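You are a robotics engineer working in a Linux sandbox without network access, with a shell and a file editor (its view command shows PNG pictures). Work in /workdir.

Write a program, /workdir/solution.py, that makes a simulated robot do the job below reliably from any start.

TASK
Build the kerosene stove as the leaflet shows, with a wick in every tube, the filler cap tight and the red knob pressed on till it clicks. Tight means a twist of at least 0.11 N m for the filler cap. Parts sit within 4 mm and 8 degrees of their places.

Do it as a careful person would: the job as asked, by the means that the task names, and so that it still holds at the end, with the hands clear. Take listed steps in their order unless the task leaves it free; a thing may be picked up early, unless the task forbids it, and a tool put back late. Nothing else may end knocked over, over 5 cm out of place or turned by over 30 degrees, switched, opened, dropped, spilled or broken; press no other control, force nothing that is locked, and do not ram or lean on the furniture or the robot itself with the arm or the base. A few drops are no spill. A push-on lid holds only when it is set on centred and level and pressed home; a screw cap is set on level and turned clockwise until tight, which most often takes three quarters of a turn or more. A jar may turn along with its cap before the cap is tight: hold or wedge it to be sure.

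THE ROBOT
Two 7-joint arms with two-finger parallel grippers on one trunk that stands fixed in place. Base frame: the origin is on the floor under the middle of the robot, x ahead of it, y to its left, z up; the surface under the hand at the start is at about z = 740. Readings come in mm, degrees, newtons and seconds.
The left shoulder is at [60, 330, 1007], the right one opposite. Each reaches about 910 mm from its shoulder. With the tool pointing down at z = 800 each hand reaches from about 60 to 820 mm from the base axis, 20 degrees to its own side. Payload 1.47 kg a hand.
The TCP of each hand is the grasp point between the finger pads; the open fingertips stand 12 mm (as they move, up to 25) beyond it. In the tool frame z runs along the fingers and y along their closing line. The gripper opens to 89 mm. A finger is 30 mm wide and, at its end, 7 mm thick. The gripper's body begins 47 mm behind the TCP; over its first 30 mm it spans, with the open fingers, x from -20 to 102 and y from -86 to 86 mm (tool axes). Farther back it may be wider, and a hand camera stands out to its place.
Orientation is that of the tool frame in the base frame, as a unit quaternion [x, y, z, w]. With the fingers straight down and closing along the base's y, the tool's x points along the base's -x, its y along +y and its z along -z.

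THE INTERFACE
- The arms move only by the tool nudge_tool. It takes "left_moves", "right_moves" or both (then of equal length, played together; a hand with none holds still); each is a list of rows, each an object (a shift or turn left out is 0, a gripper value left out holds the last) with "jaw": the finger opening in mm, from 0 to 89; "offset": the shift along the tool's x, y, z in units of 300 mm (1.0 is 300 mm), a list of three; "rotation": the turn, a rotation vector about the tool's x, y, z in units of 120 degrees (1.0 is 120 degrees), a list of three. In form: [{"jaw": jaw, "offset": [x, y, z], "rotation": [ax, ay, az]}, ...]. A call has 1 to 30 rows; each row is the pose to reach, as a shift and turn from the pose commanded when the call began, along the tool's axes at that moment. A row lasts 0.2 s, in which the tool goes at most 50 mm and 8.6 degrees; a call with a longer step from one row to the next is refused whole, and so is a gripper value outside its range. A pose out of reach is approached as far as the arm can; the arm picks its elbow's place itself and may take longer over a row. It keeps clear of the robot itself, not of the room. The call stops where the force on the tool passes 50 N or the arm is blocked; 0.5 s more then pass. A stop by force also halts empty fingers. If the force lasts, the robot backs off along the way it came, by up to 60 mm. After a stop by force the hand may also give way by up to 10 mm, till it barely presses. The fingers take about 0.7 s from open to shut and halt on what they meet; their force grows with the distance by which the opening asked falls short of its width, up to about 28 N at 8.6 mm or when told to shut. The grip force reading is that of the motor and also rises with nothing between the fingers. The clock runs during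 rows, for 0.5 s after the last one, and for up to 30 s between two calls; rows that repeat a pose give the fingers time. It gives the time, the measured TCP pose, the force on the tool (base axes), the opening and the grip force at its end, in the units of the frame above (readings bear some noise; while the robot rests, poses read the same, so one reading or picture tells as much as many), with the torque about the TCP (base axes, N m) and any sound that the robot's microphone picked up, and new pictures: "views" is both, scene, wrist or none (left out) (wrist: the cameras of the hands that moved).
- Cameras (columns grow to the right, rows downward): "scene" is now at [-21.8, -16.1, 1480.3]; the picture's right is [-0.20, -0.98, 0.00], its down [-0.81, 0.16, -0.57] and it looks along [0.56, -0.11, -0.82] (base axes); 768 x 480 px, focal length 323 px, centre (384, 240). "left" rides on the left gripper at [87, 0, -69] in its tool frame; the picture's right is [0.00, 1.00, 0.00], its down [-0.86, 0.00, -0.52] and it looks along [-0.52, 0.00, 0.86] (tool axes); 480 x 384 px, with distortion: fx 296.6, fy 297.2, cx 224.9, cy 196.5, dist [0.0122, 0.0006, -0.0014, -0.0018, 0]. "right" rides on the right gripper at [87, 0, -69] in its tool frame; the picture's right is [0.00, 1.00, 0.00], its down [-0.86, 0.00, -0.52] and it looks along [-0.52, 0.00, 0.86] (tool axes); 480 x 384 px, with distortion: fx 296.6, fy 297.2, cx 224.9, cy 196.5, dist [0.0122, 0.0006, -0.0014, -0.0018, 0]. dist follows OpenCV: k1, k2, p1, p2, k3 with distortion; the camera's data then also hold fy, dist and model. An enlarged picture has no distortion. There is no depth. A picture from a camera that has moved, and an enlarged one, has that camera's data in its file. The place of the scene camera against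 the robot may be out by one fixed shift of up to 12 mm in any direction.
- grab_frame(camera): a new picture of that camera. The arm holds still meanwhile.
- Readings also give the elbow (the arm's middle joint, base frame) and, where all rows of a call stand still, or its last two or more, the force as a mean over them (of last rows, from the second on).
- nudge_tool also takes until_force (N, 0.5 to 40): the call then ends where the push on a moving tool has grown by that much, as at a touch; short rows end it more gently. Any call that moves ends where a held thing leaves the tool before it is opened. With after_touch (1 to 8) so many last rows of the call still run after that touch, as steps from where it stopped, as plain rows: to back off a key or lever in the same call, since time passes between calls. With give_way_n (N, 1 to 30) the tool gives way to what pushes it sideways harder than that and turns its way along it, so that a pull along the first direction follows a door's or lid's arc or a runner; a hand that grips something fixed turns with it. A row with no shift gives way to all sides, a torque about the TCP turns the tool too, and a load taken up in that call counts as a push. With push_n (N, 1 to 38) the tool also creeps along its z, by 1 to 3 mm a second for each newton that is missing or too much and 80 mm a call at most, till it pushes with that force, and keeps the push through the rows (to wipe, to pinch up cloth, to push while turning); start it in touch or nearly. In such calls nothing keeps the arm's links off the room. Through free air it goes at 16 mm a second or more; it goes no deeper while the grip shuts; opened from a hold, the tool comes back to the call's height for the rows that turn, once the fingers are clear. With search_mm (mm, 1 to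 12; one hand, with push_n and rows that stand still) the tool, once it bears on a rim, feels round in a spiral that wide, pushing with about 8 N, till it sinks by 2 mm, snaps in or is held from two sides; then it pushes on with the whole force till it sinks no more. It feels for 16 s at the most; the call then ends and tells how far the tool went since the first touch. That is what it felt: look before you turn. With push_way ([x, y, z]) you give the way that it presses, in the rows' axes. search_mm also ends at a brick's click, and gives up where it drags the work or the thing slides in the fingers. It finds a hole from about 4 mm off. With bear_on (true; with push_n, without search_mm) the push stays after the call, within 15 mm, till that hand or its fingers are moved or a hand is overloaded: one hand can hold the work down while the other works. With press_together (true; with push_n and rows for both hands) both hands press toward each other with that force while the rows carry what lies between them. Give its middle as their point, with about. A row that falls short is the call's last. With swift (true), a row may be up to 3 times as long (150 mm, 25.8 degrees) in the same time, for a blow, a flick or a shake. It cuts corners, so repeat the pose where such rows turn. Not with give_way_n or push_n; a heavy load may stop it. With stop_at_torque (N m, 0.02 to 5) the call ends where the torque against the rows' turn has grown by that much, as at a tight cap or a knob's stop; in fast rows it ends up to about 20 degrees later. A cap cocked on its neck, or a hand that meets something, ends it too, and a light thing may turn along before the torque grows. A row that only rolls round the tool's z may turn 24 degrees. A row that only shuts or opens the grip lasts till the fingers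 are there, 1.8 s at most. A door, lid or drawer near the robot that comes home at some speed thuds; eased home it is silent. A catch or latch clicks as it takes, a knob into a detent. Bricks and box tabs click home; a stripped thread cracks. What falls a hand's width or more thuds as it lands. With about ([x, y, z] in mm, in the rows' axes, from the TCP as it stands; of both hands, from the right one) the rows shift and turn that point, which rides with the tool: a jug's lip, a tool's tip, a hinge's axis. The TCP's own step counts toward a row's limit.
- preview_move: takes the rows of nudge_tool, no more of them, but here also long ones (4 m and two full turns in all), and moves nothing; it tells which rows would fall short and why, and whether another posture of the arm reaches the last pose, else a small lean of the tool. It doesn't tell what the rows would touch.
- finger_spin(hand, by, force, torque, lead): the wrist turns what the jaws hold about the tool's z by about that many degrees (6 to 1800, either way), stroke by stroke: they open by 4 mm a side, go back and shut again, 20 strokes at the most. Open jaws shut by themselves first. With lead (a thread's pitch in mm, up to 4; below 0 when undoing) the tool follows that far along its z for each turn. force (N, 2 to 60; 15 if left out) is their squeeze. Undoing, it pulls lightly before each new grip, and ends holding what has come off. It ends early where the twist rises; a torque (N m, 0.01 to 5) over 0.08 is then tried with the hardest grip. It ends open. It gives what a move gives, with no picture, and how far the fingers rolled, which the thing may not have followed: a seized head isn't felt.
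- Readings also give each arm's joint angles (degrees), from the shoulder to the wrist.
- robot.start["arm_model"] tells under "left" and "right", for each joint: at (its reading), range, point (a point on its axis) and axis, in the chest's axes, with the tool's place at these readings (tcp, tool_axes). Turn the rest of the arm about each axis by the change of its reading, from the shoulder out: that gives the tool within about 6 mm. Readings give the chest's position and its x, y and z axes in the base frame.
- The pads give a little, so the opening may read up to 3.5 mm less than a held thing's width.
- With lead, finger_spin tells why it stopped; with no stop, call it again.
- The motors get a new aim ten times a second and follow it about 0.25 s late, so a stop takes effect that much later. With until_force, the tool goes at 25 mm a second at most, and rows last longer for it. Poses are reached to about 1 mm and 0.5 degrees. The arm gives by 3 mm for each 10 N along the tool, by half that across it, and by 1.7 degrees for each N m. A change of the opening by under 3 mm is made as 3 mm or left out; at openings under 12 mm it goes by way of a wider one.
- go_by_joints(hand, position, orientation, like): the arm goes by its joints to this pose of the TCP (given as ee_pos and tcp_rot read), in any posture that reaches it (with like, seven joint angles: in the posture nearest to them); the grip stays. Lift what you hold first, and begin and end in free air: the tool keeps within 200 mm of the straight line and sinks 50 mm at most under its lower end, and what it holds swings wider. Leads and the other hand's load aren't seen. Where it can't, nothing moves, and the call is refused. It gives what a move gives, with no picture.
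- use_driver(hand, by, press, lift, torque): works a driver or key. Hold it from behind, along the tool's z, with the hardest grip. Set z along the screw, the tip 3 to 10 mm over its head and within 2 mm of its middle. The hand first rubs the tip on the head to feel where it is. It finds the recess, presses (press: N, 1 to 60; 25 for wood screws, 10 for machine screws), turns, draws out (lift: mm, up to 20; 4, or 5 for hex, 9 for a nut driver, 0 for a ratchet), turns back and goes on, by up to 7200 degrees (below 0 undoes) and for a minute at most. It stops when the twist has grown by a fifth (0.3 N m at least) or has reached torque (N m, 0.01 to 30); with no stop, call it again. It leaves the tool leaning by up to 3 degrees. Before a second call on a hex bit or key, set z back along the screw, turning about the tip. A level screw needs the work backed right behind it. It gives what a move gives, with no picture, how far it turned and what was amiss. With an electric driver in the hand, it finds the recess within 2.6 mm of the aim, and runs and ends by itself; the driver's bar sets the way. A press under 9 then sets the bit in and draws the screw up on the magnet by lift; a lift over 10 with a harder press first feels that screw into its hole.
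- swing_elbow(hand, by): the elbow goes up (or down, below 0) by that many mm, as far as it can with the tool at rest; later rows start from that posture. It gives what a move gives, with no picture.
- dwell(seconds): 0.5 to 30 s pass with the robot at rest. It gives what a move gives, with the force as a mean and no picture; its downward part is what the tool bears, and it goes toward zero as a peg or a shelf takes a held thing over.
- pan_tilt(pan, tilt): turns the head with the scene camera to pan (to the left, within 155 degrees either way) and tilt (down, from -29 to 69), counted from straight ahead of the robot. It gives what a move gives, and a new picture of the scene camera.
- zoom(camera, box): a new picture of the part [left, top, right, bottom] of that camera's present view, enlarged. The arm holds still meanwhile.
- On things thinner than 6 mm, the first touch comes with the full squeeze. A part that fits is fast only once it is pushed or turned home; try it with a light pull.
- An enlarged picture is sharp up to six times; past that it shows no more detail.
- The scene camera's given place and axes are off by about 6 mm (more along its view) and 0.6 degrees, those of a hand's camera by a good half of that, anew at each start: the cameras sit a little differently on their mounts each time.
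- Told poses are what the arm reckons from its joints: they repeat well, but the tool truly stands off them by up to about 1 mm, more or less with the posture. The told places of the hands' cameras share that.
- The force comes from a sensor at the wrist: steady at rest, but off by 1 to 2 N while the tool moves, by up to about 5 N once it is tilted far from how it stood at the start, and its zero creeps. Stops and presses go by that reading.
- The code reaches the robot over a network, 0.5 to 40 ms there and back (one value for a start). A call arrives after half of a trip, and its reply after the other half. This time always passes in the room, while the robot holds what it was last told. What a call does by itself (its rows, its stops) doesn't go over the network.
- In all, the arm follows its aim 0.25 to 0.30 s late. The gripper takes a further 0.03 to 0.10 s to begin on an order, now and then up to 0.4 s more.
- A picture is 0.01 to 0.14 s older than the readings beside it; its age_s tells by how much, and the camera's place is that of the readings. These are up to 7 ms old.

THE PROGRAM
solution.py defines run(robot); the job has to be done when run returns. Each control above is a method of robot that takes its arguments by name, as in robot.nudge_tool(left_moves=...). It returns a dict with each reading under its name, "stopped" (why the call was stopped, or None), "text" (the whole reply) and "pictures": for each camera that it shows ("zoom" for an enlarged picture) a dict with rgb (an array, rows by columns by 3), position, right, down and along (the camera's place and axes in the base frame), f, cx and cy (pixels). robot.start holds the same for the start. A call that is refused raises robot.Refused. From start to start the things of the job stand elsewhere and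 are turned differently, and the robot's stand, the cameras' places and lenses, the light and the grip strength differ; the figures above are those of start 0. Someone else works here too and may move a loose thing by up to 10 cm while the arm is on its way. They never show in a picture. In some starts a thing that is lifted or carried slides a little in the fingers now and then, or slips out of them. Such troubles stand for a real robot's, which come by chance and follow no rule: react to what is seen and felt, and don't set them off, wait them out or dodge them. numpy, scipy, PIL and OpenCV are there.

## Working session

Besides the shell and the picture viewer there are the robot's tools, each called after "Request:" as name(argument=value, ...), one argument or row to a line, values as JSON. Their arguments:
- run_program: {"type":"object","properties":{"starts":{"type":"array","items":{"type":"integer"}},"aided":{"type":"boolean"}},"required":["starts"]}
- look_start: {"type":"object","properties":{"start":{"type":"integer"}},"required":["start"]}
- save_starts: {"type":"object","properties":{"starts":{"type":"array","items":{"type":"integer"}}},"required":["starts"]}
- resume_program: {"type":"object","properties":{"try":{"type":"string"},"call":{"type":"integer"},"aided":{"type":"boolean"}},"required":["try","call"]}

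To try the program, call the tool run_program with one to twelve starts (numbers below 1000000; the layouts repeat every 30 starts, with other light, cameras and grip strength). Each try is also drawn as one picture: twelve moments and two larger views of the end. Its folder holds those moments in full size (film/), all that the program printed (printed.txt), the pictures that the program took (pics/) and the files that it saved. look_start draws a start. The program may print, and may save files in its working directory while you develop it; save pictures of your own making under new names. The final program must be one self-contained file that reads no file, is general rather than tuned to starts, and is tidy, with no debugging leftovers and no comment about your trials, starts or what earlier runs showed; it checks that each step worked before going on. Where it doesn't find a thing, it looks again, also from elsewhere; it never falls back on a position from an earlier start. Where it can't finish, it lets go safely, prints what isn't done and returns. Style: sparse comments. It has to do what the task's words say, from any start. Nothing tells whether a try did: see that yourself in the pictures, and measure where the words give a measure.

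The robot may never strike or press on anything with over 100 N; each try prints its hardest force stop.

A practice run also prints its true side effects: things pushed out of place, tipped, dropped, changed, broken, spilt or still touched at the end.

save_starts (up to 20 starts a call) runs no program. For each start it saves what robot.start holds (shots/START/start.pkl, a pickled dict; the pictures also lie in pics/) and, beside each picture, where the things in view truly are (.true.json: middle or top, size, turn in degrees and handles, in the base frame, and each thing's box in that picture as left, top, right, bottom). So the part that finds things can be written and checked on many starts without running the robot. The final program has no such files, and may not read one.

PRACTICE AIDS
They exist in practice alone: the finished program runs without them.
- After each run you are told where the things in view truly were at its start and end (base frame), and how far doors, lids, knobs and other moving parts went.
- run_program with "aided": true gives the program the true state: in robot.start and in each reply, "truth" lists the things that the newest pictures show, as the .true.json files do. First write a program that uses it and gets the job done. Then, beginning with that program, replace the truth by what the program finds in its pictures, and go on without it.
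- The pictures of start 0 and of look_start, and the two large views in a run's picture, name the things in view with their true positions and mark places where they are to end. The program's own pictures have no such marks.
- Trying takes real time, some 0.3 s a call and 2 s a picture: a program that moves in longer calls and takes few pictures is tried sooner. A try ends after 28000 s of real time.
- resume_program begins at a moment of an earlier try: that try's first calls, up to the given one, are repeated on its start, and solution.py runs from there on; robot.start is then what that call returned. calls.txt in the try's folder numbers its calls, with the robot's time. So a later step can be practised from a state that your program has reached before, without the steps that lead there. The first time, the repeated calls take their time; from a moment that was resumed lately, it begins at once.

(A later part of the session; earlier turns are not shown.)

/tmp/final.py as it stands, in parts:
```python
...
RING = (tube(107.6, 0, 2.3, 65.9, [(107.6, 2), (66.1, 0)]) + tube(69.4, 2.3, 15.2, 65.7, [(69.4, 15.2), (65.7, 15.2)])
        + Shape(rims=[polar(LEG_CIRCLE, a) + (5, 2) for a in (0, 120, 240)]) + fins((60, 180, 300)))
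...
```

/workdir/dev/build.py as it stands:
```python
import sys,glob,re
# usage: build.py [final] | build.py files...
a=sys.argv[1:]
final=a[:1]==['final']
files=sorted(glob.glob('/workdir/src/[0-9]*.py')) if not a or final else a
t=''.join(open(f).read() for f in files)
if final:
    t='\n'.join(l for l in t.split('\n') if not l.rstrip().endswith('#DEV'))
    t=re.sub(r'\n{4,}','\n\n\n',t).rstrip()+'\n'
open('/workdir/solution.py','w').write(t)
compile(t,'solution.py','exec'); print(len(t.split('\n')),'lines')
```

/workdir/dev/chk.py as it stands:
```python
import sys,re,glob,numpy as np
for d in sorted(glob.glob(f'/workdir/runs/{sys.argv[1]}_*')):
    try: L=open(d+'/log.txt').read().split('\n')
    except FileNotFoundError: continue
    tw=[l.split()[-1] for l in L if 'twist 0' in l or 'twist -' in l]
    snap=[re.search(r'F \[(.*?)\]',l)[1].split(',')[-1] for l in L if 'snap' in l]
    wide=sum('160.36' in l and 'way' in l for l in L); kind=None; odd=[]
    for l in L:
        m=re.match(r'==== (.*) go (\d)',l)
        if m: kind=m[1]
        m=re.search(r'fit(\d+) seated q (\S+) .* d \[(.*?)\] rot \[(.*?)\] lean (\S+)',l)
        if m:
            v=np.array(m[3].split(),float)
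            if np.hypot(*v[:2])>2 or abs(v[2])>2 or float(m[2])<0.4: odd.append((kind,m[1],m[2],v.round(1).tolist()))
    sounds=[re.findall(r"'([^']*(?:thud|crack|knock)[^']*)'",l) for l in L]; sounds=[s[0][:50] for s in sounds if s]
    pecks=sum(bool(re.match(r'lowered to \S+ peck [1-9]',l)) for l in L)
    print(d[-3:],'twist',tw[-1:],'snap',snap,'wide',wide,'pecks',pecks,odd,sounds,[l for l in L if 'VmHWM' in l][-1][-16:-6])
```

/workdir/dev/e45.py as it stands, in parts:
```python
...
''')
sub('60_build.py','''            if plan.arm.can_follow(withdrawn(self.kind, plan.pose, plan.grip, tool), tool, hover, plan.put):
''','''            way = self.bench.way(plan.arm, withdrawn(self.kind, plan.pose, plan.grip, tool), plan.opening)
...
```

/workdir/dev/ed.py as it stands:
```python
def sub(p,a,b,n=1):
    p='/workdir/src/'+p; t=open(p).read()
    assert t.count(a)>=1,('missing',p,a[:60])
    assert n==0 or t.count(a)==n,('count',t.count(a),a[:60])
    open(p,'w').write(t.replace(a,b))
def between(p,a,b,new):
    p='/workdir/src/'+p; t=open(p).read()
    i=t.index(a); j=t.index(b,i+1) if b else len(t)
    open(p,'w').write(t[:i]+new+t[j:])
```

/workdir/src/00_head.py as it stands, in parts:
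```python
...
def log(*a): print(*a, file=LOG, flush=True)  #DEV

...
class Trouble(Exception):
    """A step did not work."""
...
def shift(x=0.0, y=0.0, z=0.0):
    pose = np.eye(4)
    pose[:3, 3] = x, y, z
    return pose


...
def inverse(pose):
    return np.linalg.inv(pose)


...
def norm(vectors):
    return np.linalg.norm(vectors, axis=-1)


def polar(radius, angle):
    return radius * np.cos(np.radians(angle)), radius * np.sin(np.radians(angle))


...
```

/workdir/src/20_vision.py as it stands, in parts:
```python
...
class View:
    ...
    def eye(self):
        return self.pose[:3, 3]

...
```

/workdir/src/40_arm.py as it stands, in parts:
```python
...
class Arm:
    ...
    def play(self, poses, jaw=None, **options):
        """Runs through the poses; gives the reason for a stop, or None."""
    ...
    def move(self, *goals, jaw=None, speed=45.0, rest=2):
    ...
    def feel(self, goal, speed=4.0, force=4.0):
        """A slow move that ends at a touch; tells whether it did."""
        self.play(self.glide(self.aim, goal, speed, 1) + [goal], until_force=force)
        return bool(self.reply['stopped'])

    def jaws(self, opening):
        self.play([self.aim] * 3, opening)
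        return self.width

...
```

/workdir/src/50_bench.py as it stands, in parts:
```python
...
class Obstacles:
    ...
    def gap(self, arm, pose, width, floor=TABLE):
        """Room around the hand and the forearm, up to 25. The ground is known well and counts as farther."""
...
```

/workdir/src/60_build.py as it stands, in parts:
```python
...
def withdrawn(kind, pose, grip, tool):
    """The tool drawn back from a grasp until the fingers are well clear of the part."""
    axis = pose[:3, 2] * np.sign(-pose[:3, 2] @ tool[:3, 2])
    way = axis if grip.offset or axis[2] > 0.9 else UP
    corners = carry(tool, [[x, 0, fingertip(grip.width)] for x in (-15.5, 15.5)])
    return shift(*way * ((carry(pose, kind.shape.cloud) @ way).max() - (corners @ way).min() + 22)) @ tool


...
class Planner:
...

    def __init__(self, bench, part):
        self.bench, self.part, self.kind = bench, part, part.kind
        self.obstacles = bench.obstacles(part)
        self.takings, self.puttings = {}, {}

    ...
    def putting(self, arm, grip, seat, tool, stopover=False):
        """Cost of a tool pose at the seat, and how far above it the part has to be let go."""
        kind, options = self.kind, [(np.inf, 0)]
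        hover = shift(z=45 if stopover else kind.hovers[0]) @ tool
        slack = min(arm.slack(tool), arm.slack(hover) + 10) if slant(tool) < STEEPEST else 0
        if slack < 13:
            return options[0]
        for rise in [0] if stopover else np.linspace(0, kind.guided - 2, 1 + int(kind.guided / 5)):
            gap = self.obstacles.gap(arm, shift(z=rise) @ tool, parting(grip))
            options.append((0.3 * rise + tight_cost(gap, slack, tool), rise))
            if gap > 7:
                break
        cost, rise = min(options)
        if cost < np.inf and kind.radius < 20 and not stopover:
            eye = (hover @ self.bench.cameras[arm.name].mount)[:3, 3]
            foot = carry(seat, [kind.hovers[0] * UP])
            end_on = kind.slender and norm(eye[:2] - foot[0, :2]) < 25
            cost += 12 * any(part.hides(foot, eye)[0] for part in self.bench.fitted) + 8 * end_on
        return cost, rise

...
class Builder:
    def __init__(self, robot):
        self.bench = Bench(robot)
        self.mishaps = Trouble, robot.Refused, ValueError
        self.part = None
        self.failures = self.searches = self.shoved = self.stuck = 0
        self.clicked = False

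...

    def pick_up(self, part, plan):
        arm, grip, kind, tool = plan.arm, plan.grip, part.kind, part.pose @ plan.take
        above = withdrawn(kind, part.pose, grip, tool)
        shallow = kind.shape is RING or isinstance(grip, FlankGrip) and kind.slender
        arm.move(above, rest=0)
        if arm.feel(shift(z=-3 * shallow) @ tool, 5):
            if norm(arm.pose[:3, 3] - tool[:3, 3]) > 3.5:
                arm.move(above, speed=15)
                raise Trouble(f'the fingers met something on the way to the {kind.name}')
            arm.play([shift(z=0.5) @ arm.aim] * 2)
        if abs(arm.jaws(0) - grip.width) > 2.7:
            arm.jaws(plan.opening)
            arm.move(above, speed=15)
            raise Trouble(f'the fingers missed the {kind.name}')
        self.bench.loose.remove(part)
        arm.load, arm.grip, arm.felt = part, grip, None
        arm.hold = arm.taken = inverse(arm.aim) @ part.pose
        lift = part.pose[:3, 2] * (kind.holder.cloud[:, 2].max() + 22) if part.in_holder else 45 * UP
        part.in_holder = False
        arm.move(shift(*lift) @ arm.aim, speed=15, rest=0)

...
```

```bash
cd /workdir && python3 - <<'E'
import sys; sys.path.insert(0,'dev')
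from ed import *
sub('60_build.py','''    def __init__(self, bench, part):
        self.bench, self.part, self.kind = bench, part, part.kind
''','''    def __init__(self, bench, part):
        self.bench, self.part, self.kind = bench, part, part.kind
        self.least_slack = 13 if part in bench.loose else 3
''')
sub('60_build.py',"        if slack < 13:","        if slack < self.least_slack:")
between('60_build.py',"    def pick_up(self, part, plan):","        if abs(arm.jaws(0) - grip.width) > 2.7:","""    def reach_for(self, arm, above, tool, sink):
        \"\"\"Lowers the open fingers, a little aside if they graze something; tells whether they got there.\"\"\"
        obstacles, aside = self.bench.obstacles(), np.eye(4)
        for attempt in range(3):
            arm.move(aside @ above, speed=15 if attempt else 45, rest=0)
            if not arm.feel(shift(z=-sink) @ aside @ tool, 5):
                break
            if norm((arm.pose - aside @ tool)[:3, 3]) < 3.5:
                arm.play([shift(z=0.5) @ arm.aim] * 2)
                break
            dodges = [shift(*polar(1.7, angle)) for angle in range(0, 360, 45)]
            aside = aside @ max(dodges, key=lambda dodge: obstacles.gap(arm, dodge @ arm.pose, arm.width))
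            log('   dodge', aside[:2, 3])  #DEV
        else:
            return False
        if attempt:
            arm.feel(inverse(aside) @ arm.aim, 1.5)
        return True

    def pick_up(self, part, plan):
        arm, grip, kind, tool = plan.arm, plan.grip, part.kind, part.pose @ plan.take
        above = withdrawn(kind, part.pose, grip, tool)
        shallow = kind.shape is RING or isinstance(grip, FlankGrip) and kind.slender
        if not self.reach_for(arm, above, tool, 3 * shallow):
            arm.move(above, speed=15)
            raise Trouble(f'the fingers met something on the way to the {kind.name}')
""")
E
python3 dev/build.py; grep -n "Planner(" src/*.py dev/t*.py | cut -c1-140 | head -8; grep -n "t 18[0-9]\|t 17[0-9]" runs/041_start219/log.txt | cut -c1-100 | head; grep -n " 1[5-8][0-9]\.[0-9] s" runs/041_start219/calls.txt | head -12
```

```text
2419 lines
src/60_build.py:395:                planner = Planner(self.bench, self.part)
src/60_build.py:487:        planner, rest = Planner(self.bench, part), shift(*-part.middle[:2]) @ part.flat()
src/60_build.py:539:        planner, options = Planner(self.bench, arm.load), []
dev/t33.py:41:            pl=Planner(b,part); plans=pl.plans(part.pose,seat)
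dev/t34.py:12:    part=Part(kind,shift(*xy,TABLE)@kind.rest(90,a+90),stray=True); self=Planner(b,part); obstacles=self.obstacles
dev/t35.py:8:    part=Part(kind,shift(*xy,TABLE)@kind.rest(90,a+90),stray=True); self=Planner(b,part); ob=self.obstacles
dev/t52.py:9:pl=Planner(b,part)
dev/t53.py:19:        pl=Planner(b,part); plans=pl.plans(part.pose,seat)
111:    play23 t 175.9 l [642.7, 181.7, 1149.9] y104 l34 F [0.4, 0.3, 2.6] Tz -0.01 w 42.8 q [38, 22
112:    play15 t 180.3 l [723.7, 148.5, 819.0] y89 l37 F [-0.1, 0.9, 2.7] Tz 0.04 w 42.8 q [25, 58, 
114:    play3 t 181.9 l [723.7, 147.6, 818.6] y88 l37 F [0.0, 0.5, 2.8] Tz 0.05 w 42.8 q [25, 58, -3
115:    play12 t 183.6 l [724.3, 148.5, 805.4] y88 l37 F [-0.1, 1.6, 2.2] Tz 0.06 w 42.8 q [24, 59, 
116:    play5 t 185.2 l [723.4, 148.1, 818.7] y88 l37 F [0.0, 0.7, 2.9] Tz 0.03 w 42.8 q [24, 58, -3
118:==== red knob go 1 t 185 cpu 37
119:    play9 t 188.2 l [722.9, 147.5, 874.2] y88 l37 F [-0.3, 0.4, 3.0] Tz 0.05 w 42.8 q [24, 53, -
82:82 153.5 s nudge_tool
83:83 153.5 s zoom
84:84 153.6 s preview_move
85:85 157.8 s nudge_tool
86:86 159.4 s go_by_joints
87:87 159.4 s zoom
88:88 169.7 s preview_move
89:89 169.8 s preview_move
90:90 169.9 s preview_move
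91:91 175.9 s nudge_tool
92:92 180.3 s nudge_tool
93:93 180.3 s zoom
```

```bash
cd /workdir && python3 - <<'E'
import sys; sys.path.insert(0,'dev')
from ed import *
sub('60_build.py',"13 if part in bench.loose else 3","3 if any(arm.load is part for arm in bench.arms) else 13")
E
python3 dev/build.py
```

```text
2419 lines
```

Request:
run_program(
  starts=[219,218,220,221,222,223,224,225,226,249],
)

```text
start 219: the program ran to its end; ended at 1524 s after 948 calls; force stops 0; side effects: none; picture: runs/042_start219/film.png
truly, at the start (base frame, mm): stove tank middle [723.0, 12.0, 790.0], turned -90.0 degrees; wick middle [552.0, 411.0, 776.0], turned -93.0 degrees; wick middle [550.0, 371.0, 776.0], turned -93.0 degrees; wick middle [547.0, 331.0, 776.0], turned -93.0 degrees; wick middle [545.0, 291.0, 776.0], turned -93.0 degrees; wick middle [542.0, 251.0, 776.0], turned -93.0 degrees; wick middle [594.0, 408.0, 776.0], turned -93.0 degrees; wick middle [592.0, 369.0, 776.0], turned -93.0 degrees; wick middle [589.0, 329.0, 776.0], turned -93.0 degrees; wick middle [587.0, 289.0, 776.0], turned -93.0 degrees; wick middle [584.0, 249.0, 776.0], turned -93.0 degrees; inner sleeve middle [855.0, -164.0, 788.0], turned -53.0 degrees; outer sleeve middle [563.0, -367.0, 799.0], turned -161.0 degrees; heat shield middle [756.0, -390.0, 806.0], turned 25.0 degrees; flame spreader middle [712.0, -214.0, 762.0], turned 147.0 degrees; stove leg middle [550.0, -180.0, 818.0], turned -90.0 degrees
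truly, at the end (base frame, mm): stove tank middle [721.0, 11.0, 790.0], turned -91.0 degrees; wick middle [677.0, 11.0, 838.0], turned -124.0 degrees; wick middle [686.0, 36.0, 838.0], turned -123.0 degrees; wick middle [708.0, 53.0, 838.0], turned -119.0 degrees; wick middle [735.0, 52.0, 838.0], turned -106.0 degrees; wick middle [756.0, 36.0, 838.0], turned -134.0 degrees; wick middle [685.0, -14.0, 838.0], turned -133.0 degrees; wick middle [707.0, -31.0, 838.0], turned -134.0 degrees; wick middle [734.0, -31.0, 838.0], turned -146.0 degrees; wick middle [756.0, -16.0, 838.0], turned -152.0 degrees; wick middle [765.0, 10.0, 838.0], turned -138.0 degrees; inner sleeve middle [721.0, 11.0, 853.0], turned -77.0 degrees; outer sleeve middle [722.0, 12.0, 853.0], turned -129.0 degrees; heat shield middle [721.0, 11.0, 852.0], turned -77.0 degrees; flame spreader middle [722.0, 10.0, 901.0], turned 132.0 degrees; stove leg middle [673.0, -71.0, 864.0], turned -81.0 degrees
Trying again: the wick slipped out of the fingers.
Trying again: the heat shield cannot be set down as it is held.
Trying again: the heat shield cannot be set down as it is held.
The stove is built.

start 218: the program ran to its end; ended at 997 s after 622 calls; force stops 0; side effects: none; picture: runs/042_start218/film.png
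truly, at the start (base frame, mm): stove tank middle [516.0, 54.0, 790.0], turned 178.0 degrees; wick middle [328.0, 432.0, 776.0], turned -87.0 degrees; wick middle [331.0, 392.0, 776.0], turned -87.0 degrees; wick middle [333.0, 352.0, 776.0], turned -87.0 degrees; wick middle [335.0, 312.0, 776.0], turned -87.0 degrees; wick middle [337.0, 272.0, 776.0], turned -87.0 degrees; wick middle [370.0, 435.0, 776.0], turned -87.0 degrees; wick middle [373.0, 395.0, 776.0], turned -87.0 degrees; wick middle [375.0, 355.0, 776.0], turned -87.0 degrees; wick middle [377.0, 315.0, 776.0], turned -87.0 degrees; wick middle [379.0, 275.0, 776.0], turned -87.0 degrees; inner sleeve middle [667.0, -133.0, 789.0], turned -111.0 degrees; outer sleeve middle [359.0, -364.0, 797.0], turned 177.0 degrees; heat shield middle [668.0, -312.0, 804.0], turned 74.0 degrees; flame spreader middle [517.0, -142.0, 762.0], turned -88.0 degrees; stove leg middle [353.0, -137.0, 818.0], turned -88.0 degrees
truly, at the end (base frame, mm): stove tank middle [516.0, 54.0, 790.0], turned 178.0 degrees; wick middle [540.0, 17.0, 838.0], turned -124.0 degrees; wick middle [544.0, 88.0, 838.0], turned -134.0 degrees; wick middle [558.0, 66.0, 838.0], turned -102.0 degrees; inner sleeve middle [515.0, 54.0, 853.0], turned -82.0 degrees; outer sleeve middle [516.0, 55.0, 853.0], turned -166.0 degrees; heat shield middle [516.0, 53.0, 852.0], turned 112.0 degrees; flame spreader middle [516.0, 55.0, 901.0], turned -70.0 degrees; stove leg middle [435.0, 105.0, 864.0], turned -71.0 degrees; stove leg middle [512.0, -41.0, 864.0], turned -85.0 degrees; stove leg middle [600.0, 98.0, 864.0], turned -70.0 degrees; pot ring middle [515.0, 53.0, 933.0], turned 58.0 degrees; filler cap middle [432.0, 10.0, 810.0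], turned 166.0 degrees; wick knob middle [519.0, 148.0, 817.0], turned 55.0 degrees; wick board middle [474.0, 340.0, 753.0], turned -87.0 degrees
The stove is built.

start 220: the program ran to its end; ended at 1000 s after 613 calls; force stops 0; side effects: none; picture: runs/042_start220/film.png
truly, at the start (base frame, mm): stove tank middle [436.0, -30.0, 790.0], turned -5.0 degrees; wick middle [312.0, 347.0, 776.0], turned -86.0 degrees; wick middle [315.0, 307.0, 776.0], turned -86.0 degrees; wick middle [318.0, 267.0, 776.0], turned -86.0 degrees; wick middle [321.0, 227.0, 776.0], turned -86.0 degrees; wick middle [323.0, 187.0, 776.0], turned -86.0 degrees; wick middle [354.0, 350.0, 776.0], turned -86.0 degrees; wick middle [357.0, 310.0, 776.0], turned -86.0 degrees; wick middle [360.0, 270.0, 776.0], turned -86.0 degrees; wick middle [362.0, 230.0, 776.0], turned -86.0 degrees; wick middle [365.0, 190.0, 776.0], turned -86.0 degrees; inner sleeve middle [690.0, -131.0, 782.0], turned 10.0 degrees; outer sleeve middle [308.0, -347.0, 799.0], turned -54.0 degrees; heat shield middle [532.0, -486.0, 805.0], turned -61.0 degrees; flame spreader middle [463.0, -240.0, 762.0], turned -90.0 degrees; stove leg middle [300.0, -230.0, 818.0], turned -90.0 degrees
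truly, at the end (base frame, mm): stove tank middle [437.0, -31.0, 790.0], turned -5.0 degrees; wick middle [407.0, -64.0, 838.0], turned -131.0 degrees; wick middle [432.0, -74.0, 838.0], turned -121.0 degrees; wick middle [460.0, -69.0, 838.0], turned -111.0 degrees; wick middle [477.0, -48.0, 838.0], turned -101.0 degrees; wick middle [396.0, -14.0, 838.0], turned -136.0 degrees; wick middle [414.0, 7.0, 838.0], turned -126.0 degrees; wick middle [440.0, 13.0, 838.0], turned -115.0 degrees; wick middle [465.0, 2.0, 838.0], turned -101.0 degrees; wick middle [479.0, -21.0, 838.0], turned -101.0 degrees; inner sleeve middle [436.0, -30.0, 853.0], turned 30.0 degrees; outer sleeve middle [437.0, -30.0, 853.0], turned -8.0 degrees; heat shield middle [437.0, -30.0, 852.0], turned -2.0 degrees; flame spreader middle [436.0, -30.0, 901.0], turned -65.0 degrees; stove leg middle [351.0, -71.0, 864.0], turned -66.0 degrees; stove leg middle [445.0, 65.0, 864.0], turned -65.0 degrees
The stove is built.

start 221: the program ran to its end; ended at 1126 s after 692 calls; force stops 0; side effects: none; picture: runs/042_start221/film.png
truly, at the start (base frame, mm): stove tank middle [618.0, 128.0, 790.0], turned 0.0 degrees; wick middle [445.0, 505.0, 776.0], turned -90.0 degrees; wick middle [445.0, 465.0, 776.0], turned -90.0 degrees; wick middle [445.0, 425.0, 776.0], turned -90.0 degrees; wick middle [445.0, 385.0, 776.0], turned -90.0 degrees; wick middle [445.0, 345.0, 776.0], turned -90.0 degrees; wick middle [487.0, 505.0, 776.0], turned -90.0 degrees; wick middle [487.0, 465.0, 776.0], turned -90.0 degrees; wick middle [487.0, 425.0, 776.0], turned -90.0 degrees; wick middle [487.0, 385.0, 776.0], turned -90.0 degrees; wick middle [487.0, 345.0, 776.0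], turned -90.0 degrees; inner sleeve middle [875.0, 23.0, 782.0], turned 146.0 degrees; outer sleeve middle [463.0, -182.0, 799.0], turned 75.0 degrees; heat shield middle [726.0, -309.0, 804.0], turned 162.0 degrees; flame spreader middle [612.0, -134.0, 762.0], turned -73.0 degrees; stove leg middle [450.0, -80.0, 818.0], turned -90.0 degrees
truly, at the end (base frame, mm): stove tank middle [618.0, 128.0, 790.0], turned 0.0 degrees; wick middle [577.0, 115.0, 838.0], turned -135.0 degrees; wick middle [592.0, 92.0, 838.0], turned -135.0 degrees; wick middle [618.0, 84.0, 838.0], turned -131.0 degrees; wick middle [644.0, 92.0, 838.0], turned -120.0 degrees; wick middle [661.0, 114.0, 838.0], turned -110.0 degrees; wick middle [576.0, 141.0, 838.0], turned -130.0 degrees; wick middle [592.0, 163.0, 838.0], turned -125.0 degrees; wick middle [618.0, 171.0, 838.0], turned -120.0 degrees; wick middle [645.0, 164.0, 838.0], turned -110.0 degrees; wick middle [660.0, 141.0, 838.0], turned -110.0 degrees; inner sleeve middle [619.0, 127.0, 853.0], turned -149.0 degrees; outer sleeve middle [619.0, 129.0, 853.0], turned 110.0 degrees; heat shield middle [618.0, 127.0, 852.0], turned -159.0 degrees; flame spreader middle [619.0, 127.0, 901.0], turned -53.0 degrees; stove leg middle [536.0, 81.0, 864.0], turned -70.0 degrees
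Trying again: the pot ring is not where it was.
The stove is built.

start 222: the program ran to its end; ended at 1067 s after 645 calls; force stops 0; side effects: none; picture: runs/042_start222/film.png
truly, at the start (base frame, mm): stove tank middle [615.0, 10.0, 790.0], turned -90.0 degrees; wick middle [463.0, 399.0, 776.0], turned -87.0 degrees; wick middle [465.0, 359.0, 776.0], turned -87.0 degrees; wick middle [466.0, 319.0, 776.0], turned -87.0 degrees; wick middle [468.0, 279.0, 776.0], turned -87.0 degrees; wick middle [470.0, 239.0, 776.0], turned -87.0 degrees; wick middle [505.0, 401.0, 776.0], turned -87.0 degrees; wick middle [507.0, 361.0, 776.0], turned -87.0 degrees; wick middle [508.0, 321.0, 776.0], turned -87.0 degrees; wick middle [510.0, 281.0, 776.0], turned -87.0 degrees; wick middle [512.0, 241.0, 776.0], turned -87.0 degrees; inner sleeve middle [739.0, -183.0, 791.0], turned -17.0 degrees; outer sleeve middle [428.0, -278.0, 799.0], turned 105.0 degrees; heat shield middle [767.0, -341.0, 804.0], turned 61.0 degrees; flame spreader middle [604.0, -193.0, 762.0], turned -89.0 degrees; stove leg middle [441.0, -186.0, 818.0], turned -89.0 degrees
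truly, at the end (base frame, mm): stove tank middle [615.0, 10.0, 790.0], turned -90.0 degrees; wick middle [571.0, 10.0, 838.0], turned -128.0 degrees; wick middle [580.0, 35.0, 838.0], turned -118.0 degrees; wick middle [602.0, 51.0, 838.0], turned -114.0 degrees; wick middle [629.0, 52.0, 838.0], turned -108.0 degrees; wick middle [651.0, 35.0, 838.0], turned -102.0 degrees; wick middle [580.0, -17.0, 838.0], turned -134.0 degrees; wick middle [602.0, -33.0, 838.0], turned -127.0 degrees; wick middle [628.0, -32.0, 838.0], turned -118.0 degrees; wick middle [650.0, -16.0, 838.0], turned -117.0 degrees; wick middle [659.0, 9.0, 838.0], turned -103.0 degrees; inner sleeve middle [616.0, 10.0, 853.0], turned 3.0 degrees; outer sleeve middle [616.0, 10.0, 853.0], turned 123.0 degrees; heat shield middle [615.0, 9.0, 852.0], turned 91.0 degrees; flame spreader middle [615.0, 10.0, 901.0], turned -74.0 degrees; stove leg middle [568.0, -73.0, 864.0], turned -89.0 degrees
The stove is built.

start 223: the program ran to its end; ended at 1015 s after 621 calls; force stops 0; side effects: none; picture: runs/042_start223/film.png
truly, at the start (base frame, mm): stove tank middle [520.0, 13.0, 790.0], turned -82.0 degrees; wick middle [345.0, 405.0, 776.0], turned -90.0 degrees; wick middle [345.0, 365.0, 776.0], turned -90.0 degrees; wick middle [345.0, 325.0, 776.0], turned -90.0 degrees; wick middle [345.0, 285.0, 776.0], turned -90.0 degrees; wick middle [345.0, 245.0, 776.0], turned -90.0 degrees; wick middle [387.0, 405.0, 776.0], turned -90.0 degrees; wick middle [387.0, 365.0, 776.0], turned -90.0 degrees; wick middle [387.0, 325.0, 776.0], turned -90.0 degrees; wick middle [387.0, 285.0, 776.0], turned -90.0 degrees; wick middle [387.0, 245.0, 776.0], turned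 -90.0 degrees; inner sleeve middle [371.0, -415.0, 791.0], turned 61.0 degrees; outer sleeve middle [349.0, -277.0, 799.0], turned 159.0 degrees; heat shield middle [616.0, -411.0, 804.0], turned 45.0 degrees; flame spreader middle [513.0, -190.0, 762.0], turned -90.0 degrees; stove leg middle [350.0, -180.0, 818.0], turned -90.0 degrees
truly, at the end (base frame, mm): stove tank middle [521.0, 12.0, 790.0], turned -82.0 degrees; wick middle [540.0, -27.0, 838.0], turned -117.0 degrees; wick middle [528.0, 56.0, 838.0], turned -122.0 degrees; inner sleeve middle [521.0, 13.0, 853.0], turned 114.0 degrees; outer sleeve middle [520.0, 13.0, 853.0], turned 178.0 degrees; heat shield middle [521.0, 12.0, 852.0], turned 86.0 degrees; flame spreader middle [521.0, 13.0, 901.0], turned -72.0 degrees; stove leg middle [462.0, 87.0, 864.0], turned -72.0 degrees; stove leg middle [486.0, -76.0, 864.0], turned -83.0 degrees; stove leg middle [615.0, 26.0, 864.0], turned -82.0 degrees; pot ring middle [520.0, 13.0, 933.0], turned 38.0 degrees; filler cap middle [579.0, -61.0, 810.0], turned 148.0 degrees; wick knob middle [428.0, -1.0, 817.0], turned -54.0 degrees; wick board middle [485.0, 305.0, 753.0], turned -90.0 degrees; burner board middle [485.0, -285.0, 759.0], turned -90.0 degrees
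The stove is built.

start 224: the program ran to its end; ended at 1054 s after 632 calls; force stops 0; side effects: none; picture: runs/042_start224/film.png
truly, at the start (base frame, mm): stove tank middle [419.0, 50.0, 790.0], turned -94.0 degrees; wick middle [231.0, 436.0, 776.0], turned -87.0 degrees; wick middle [233.0, 397.0, 776.0], turned -87.0 degrees; wick middle [236.0, 357.0, 776.0], turned -87.0 degrees; wick middle [238.0, 317.0, 776.0], turned -87.0 degrees; wick middle [240.0, 277.0, 776.0], turned -87.0 degrees; wick middle [273.0, 439.0, 776.0], turned -87.0 degrees; wick middle [275.0, 399.0, 776.0], turned -87.0 degrees; wick middle [278.0, 359.0, 776.0], turned -87.0 degrees; wick middle [280.0, 319.0, 776.0], turned -87.0 degrees; wick middle [282.0, 279.0, 776.0], turned -87.0 degrees; inner sleeve middle [636.0, -127.0, 782.0], turned -42.0 degrees; outer sleeve middle [251.0, -318.0, 799.0], turned 163.0 degrees; heat shield middle [523.0, -287.0, 806.0], turned 177.0 degrees; flame spreader middle [413.0, -140.0, 762.0], turned -90.0 degrees; stove leg middle [250.0, -130.0, 818.0], turned -90.0 degrees
truly, at the end (base frame, mm): stove tank middle [419.0, 50.0, 790.0], turned -94.0 degrees; wick middle [435.0, 91.0, 838.0], turned -126.0 degrees; wick middle [381.0, 26.0, 838.0], turned -31.0 degrees; wick middle [403.0, 9.0, 838.0], turned -146.0 degrees; wick middle [430.0, 7.0, 838.0], turned -111.0 degrees; wick middle [452.0, 22.0, 838.0], turned -156.0 degrees; wick middle [463.0, 47.0, 838.0], turned -112.0 degrees; inner sleeve middle [419.0, 50.0, 853.0], turned -17.0 degrees; outer sleeve middle [420.0, 50.0, 853.0], turned 179.0 degrees; heat shield middle [418.0, 50.0, 852.0], turned -148.0 degrees; flame spreader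 middle [418.0, 50.0, 901.0], turned -74.0 degrees; stove leg middle [366.0, -29.0, 864.0], turned -76.0 degrees; stove leg middle [377.0, 135.0, 864.0], turned -74.0 degrees; stove leg middle [514.0, 43.0, 864.0], turned -84.0 degrees; pot ring middle [420.0, 50.0, 933.0], turned -94.0 degrees; wick knob middle [325.0, 56.0, 817.0], turned -3.0 degrees
The stove is built.

start 225: the program ran to its end; ended at 1160 s after 708 calls; force stops 0; side effects: none; picture: runs/042_start225/film.png
truly, at the start (base frame, mm): stove tank middle [402.0, 70.0, 790.0], turned -87.0 degrees; wick middle [245.0, 375.0, 776.0], turned -90.0 degrees; wick middle [245.0, 335.0, 776.0], turned -90.0 degrees; wick middle [245.0, 295.0, 776.0], turned -90.0 degrees; wick middle [287.0, 455.0, 776.0], turned -90.0 degrees; wick middle [287.0, 415.0, 776.0], turned -90.0 degrees; wick middle [287.0, 375.0, 776.0], turned -90.0 degrees; wick middle [287.0, 335.0, 776.0], turned -90.0 degrees; wick middle [287.0, 295.0, 776.0], turned -90.0 degrees; inner sleeve middle [563.0, -149.0, 790.0], turned 148.0 degrees; outer sleeve middle [308.0, -277.0, 799.0], turned 162.0 degrees; heat shield middle [507.0, -365.0, 804.0], turned -173.0 degrees; flame spreader middle [413.0, -140.0, 762.0], turned -90.0 degrees; stove leg middle [250.0, -130.0, 818.0], turned -90.0 degrees; stove leg middle [295.0, -130.0, 818.0], turned -90.0 degrees; stove leg middle [340.0, -130.0, 818.0], turned -90.0 degrees
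truly, at the end (base frame, mm): stove tank middle [402.0, 69.0, 790.0], turned -87.0 degrees; wick middle [418.0, 29.0, 838.0], turned 178.0 degrees; wick middle [412.0, 112.0, 838.0], turned -137.0 degrees; inner sleeve middle [402.0, 69.0, 853.0], turned -177.0 degrees; outer sleeve middle [401.0, 70.0, 853.0], turned -163.0 degrees; heat shield middle [403.0, 70.0, 852.0], turned -135.0 degrees; flame spreader middle [402.0, 68.0, 901.0], turned -67.0 degrees; stove leg middle [350.0, 149.0, 864.0], turned -77.0 degrees; stove leg middle [359.0, -16.0, 864.0], turned -77.0 degrees; stove leg middle [497.0, 75.0, 864.0], turned -87.0 degrees; pot ring middle [402.0, 68.0, 933.0], turned 33.0 degrees; filler cap middle [453.0, -9.0, 810.0], turned 12.0 degrees; wick knob middle [308.0, 64.0, 817.0], turned -58.0 degrees; wick board middle [385.0, 355.0, 753.0], turned -90.0 degrees; burner board middle [385.0, -235.0, 759.0], turned -90.0 degrees
Trying again: the heat shield cannot be set down as it is held.
Trying again: the heat shield cannot be set down as it is held.
The stove is built.

start 226: the program ran to its end; ended at 1010 s after 622 calls; force stops 0; side effects: none; picture: runs/042_start226/film.png
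truly, at the start (base frame, mm): stove tank middle [615.0, -90.0, 790.0], turned -90.0 degrees; wick middle [428.0, 283.0, 776.0], turned -84.0 degrees; wick middle [432.0, 243.0, 776.0], turned -84.0 degrees; wick middle [436.0, 203.0, 776.0], turned -84.0 degrees; wick middle [440.0, 163.0, 776.0], turned -84.0 degrees; wick middle [443.0, 124.0, 776.0], turned -84.0 degrees; wick middle [470.0, 287.0, 776.0], turned -84.0 degrees; wick middle [473.0, 247.0, 776.0], turned -84.0 degrees; wick middle [477.0, 207.0, 776.0], turned -84.0 degrees; wick middle [481.0, 168.0, 776.0], turned -84.0 degrees; wick middle [485.0, 128.0, 776.0], turned -84.0 degrees; inner sleeve middle [710.0, -290.0, 791.0], turned -90.0 degrees; outer sleeve middle [458.0, -449.0, 799.0], turned 57.0 degrees; heat shield middle [715.0, -474.0, 806.0], turned -145.0 degrees; flame spreader middle [613.0, -290.0, 762.0], turned -90.0 degrees; stove leg middle [450.0, -280.0, 818.0], turned -90.0 degrees
truly, at the end (base frame, mm): stove tank middle [616.0, -90.0, 790.0], turned -90.0 degrees; wick middle [571.0, -90.0, 838.0], turned -115.0 degrees; wick middle [580.0, -65.0, 838.0], turned -109.0 degrees; wick middle [602.0, -49.0, 838.0], turned -100.0 degrees; wick middle [629.0, -49.0, 838.0], turned -94.0 degrees; wick middle [652.0, -65.0, 838.0], turned -110.0 degrees; wick middle [580.0, -116.0, 838.0], turned -125.0 degrees; wick middle [602.0, -133.0, 838.0], turned -109.0 degrees; wick middle [629.0, -132.0, 838.0], turned -118.0 degrees; wick middle [652.0, -116.0, 838.0], turned -114.0 degrees; wick middle [660.0, -90.0, 838.0], turned -110.0 degrees; inner sleeve middle [616.0, -91.0, 853.0], turned -70.0 degrees; outer sleeve middle [616.0, -90.0, 853.0], turned 97.0 degrees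; heat shield middle [615.0, -91.0, 852.0], turned -106.0 degrees; flame spreader middle [617.0, -91.0, 901.0], turned -70.0 degrees; stove leg middle [568.0, -173.0, 864.0], turned -79.0 degrees
The stove is built.

start 249: the program ran to its end; ended at 1146 s after 714 calls; force stops 0; side effects: none; picture: runs/042_start249/film.png
truly, at the start (base frame, mm): stove tank middle [723.0, 12.0, 790.0], turned -90.0 degrees; wick middle [552.0, 411.0, 776.0], turned -93.0 degrees; wick middle [550.0, 371.0, 776.0], turned -93.0 degrees; wick middle [547.0, 331.0, 776.0], turned -93.0 degrees; wick middle [545.0, 291.0, 776.0], turned -93.0 degrees; wick middle [542.0, 251.0, 776.0], turned -93.0 degrees; wick middle [594.0, 408.0, 776.0], turned -93.0 degrees; wick middle [592.0, 369.0, 776.0], turned -93.0 degrees; wick middle [589.0, 329.0, 776.0], turned -93.0 degrees; wick middle [587.0, 289.0, 776.0], turned -93.0 degrees; wick middle [584.0, 249.0, 776.0], turned -93.0 degrees; inner sleeve middle [855.0, -164.0, 788.0], turned -53.0 degrees; outer sleeve middle [563.0, -367.0, 799.0], turned -161.0 degrees; heat shield middle [756.0, -390.0, 806.0], turned 25.0 degrees; flame spreader middle [712.0, -214.0, 762.0], turned 147.0 degrees; stove leg middle [550.0, -180.0, 818.0], turned -90.0 degrees
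truly, at the end (base frame, mm): stove tank middle [723.0, 11.0, 790.0], turned -90.0 degrees; wick middle [679.0, 11.0, 838.0], turned -137.0 degrees; wick middle [688.0, -15.0, 838.0], turned -128.0 degrees; wick middle [710.0, -31.0, 838.0], turned -143.0 degrees; wick middle [737.0, -30.0, 838.0], turned -143.0 degrees; wick middle [758.0, -15.0, 838.0], turned -148.0 degrees; wick middle [687.0, 36.0, 838.0], turned -117.0 degrees; wick middle [709.0, 53.0, 838.0], turned -123.0 degrees; wick middle [737.0, 53.0, 838.0], turned -93.0 degrees; wick middle [759.0, 38.0, 838.0], turned -151.0 degrees; wick middle [768.0, 11.0, 838.0], turned -143.0 degrees; outer sleeve middle [723.0, 11.0, 853.0], turned -127.0 degrees; heat shield middle [722.0, 11.0, 852.0], turned 57.0 degrees; flame spreader middle [724.0, 11.0, 901.0], turned 113.0 degrees; stove leg middle [676.0, -72.0, 864.0], turned -89.0 degrees; stove leg middle [675.0, 93.0, 864.0], turned -65.0 degrees
The stove is built.
```

```bash
cd /workdir; python3 dev/chk.py 042; grep -c dodge runs/042_*/log.txt | grep -v ":0"
```

```text
218 twist ['0.200'] snap [' 18.9'] wide 0 pecks 0 [('pot ring', '163', '0.59', [2.0, -0.8, -0.6])] [] t  278036 
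219 twist ['0.270'] snap [' 21.0'] wide 0 pecks 0 [('wick', '70', '0.30', [0.1, -0.3, -0.1])] ['heard: thud'] t  399916 
220 twist ['0.182'] snap [' 19.3'] wide 0 pecks 0 [] [] t  279696 
221 twist ['0.188'] snap [' 19.8'] wide 0 pecks 0 [('inner sleeve', '96', '0.37', [1.7, 0.6, 1.1]), ('leg', '144', '0.85', [-0.4, -0.1, 2.2])] [] t  337428 
222 twist ['0.191'] snap [' 17.8'] wide 0 pecks 0 [] [] t  282296 
223 twist ['0.333'] snap [' 16.6'] wide 0 pecks 0 [] [] t  278928 
224 twist ['0.220'] snap [' 18.6'] wide 1 pecks 0 [('wick', '85', '0.52', [-0.1, -0.4, 4.4])] [] t  284192 
225 twist ['0.317'] snap [' 17.7'] wide 2 pecks 0 [] [] t  339424 
226 twist ['0.193'] snap [' 21.0'] wide 2 pecks 0 [('wick', '75', '0.58', [0.4, -0.3, -2.4]), ('leg', '130', '0.79', [1.3, -1.8, -1.2]), ('leg', '147', '0.80', [-1.6, -1.9, -1.0]), ('pot ring', '160', '0.71', [-0.8, -0.7, -2.3])] [] t  278492 
249 twist ['0.241'] snap [' 19.4'] wide 0 pecks 0 [('inner sleeve', '103', '0.37', [0.6, -0.5, 1.0])] [] t  275584 
```

```bash
cd /workdir && ls && wc -l src/*.py && ls runs 2>/dev/null | tail -5; ls -d */ | head -30
```

```text
dev
log.txt
pics
runs
shots
solution.py
src
src_bak_0545
src_bak_1000
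src_bak_1100
src_bak_1320
start0
view
    89 src/00_head.py
    26 src/05_dev.py
   196 src/10_shapes.py
   337 src/20_vision.py
   418 src/30_things.py
   215 src/40_arm.py
   427 src/50_bench.py
   710 src/60_build.py
  2418 total
042_start223
042_start224
042_start225
042_start226
042_start249
dev/
pics/
runs/
shots/
src/
src_bak_0545/
src_bak_1000/
src_bak_1100/
src_bak_1320/
start0/
view/
```

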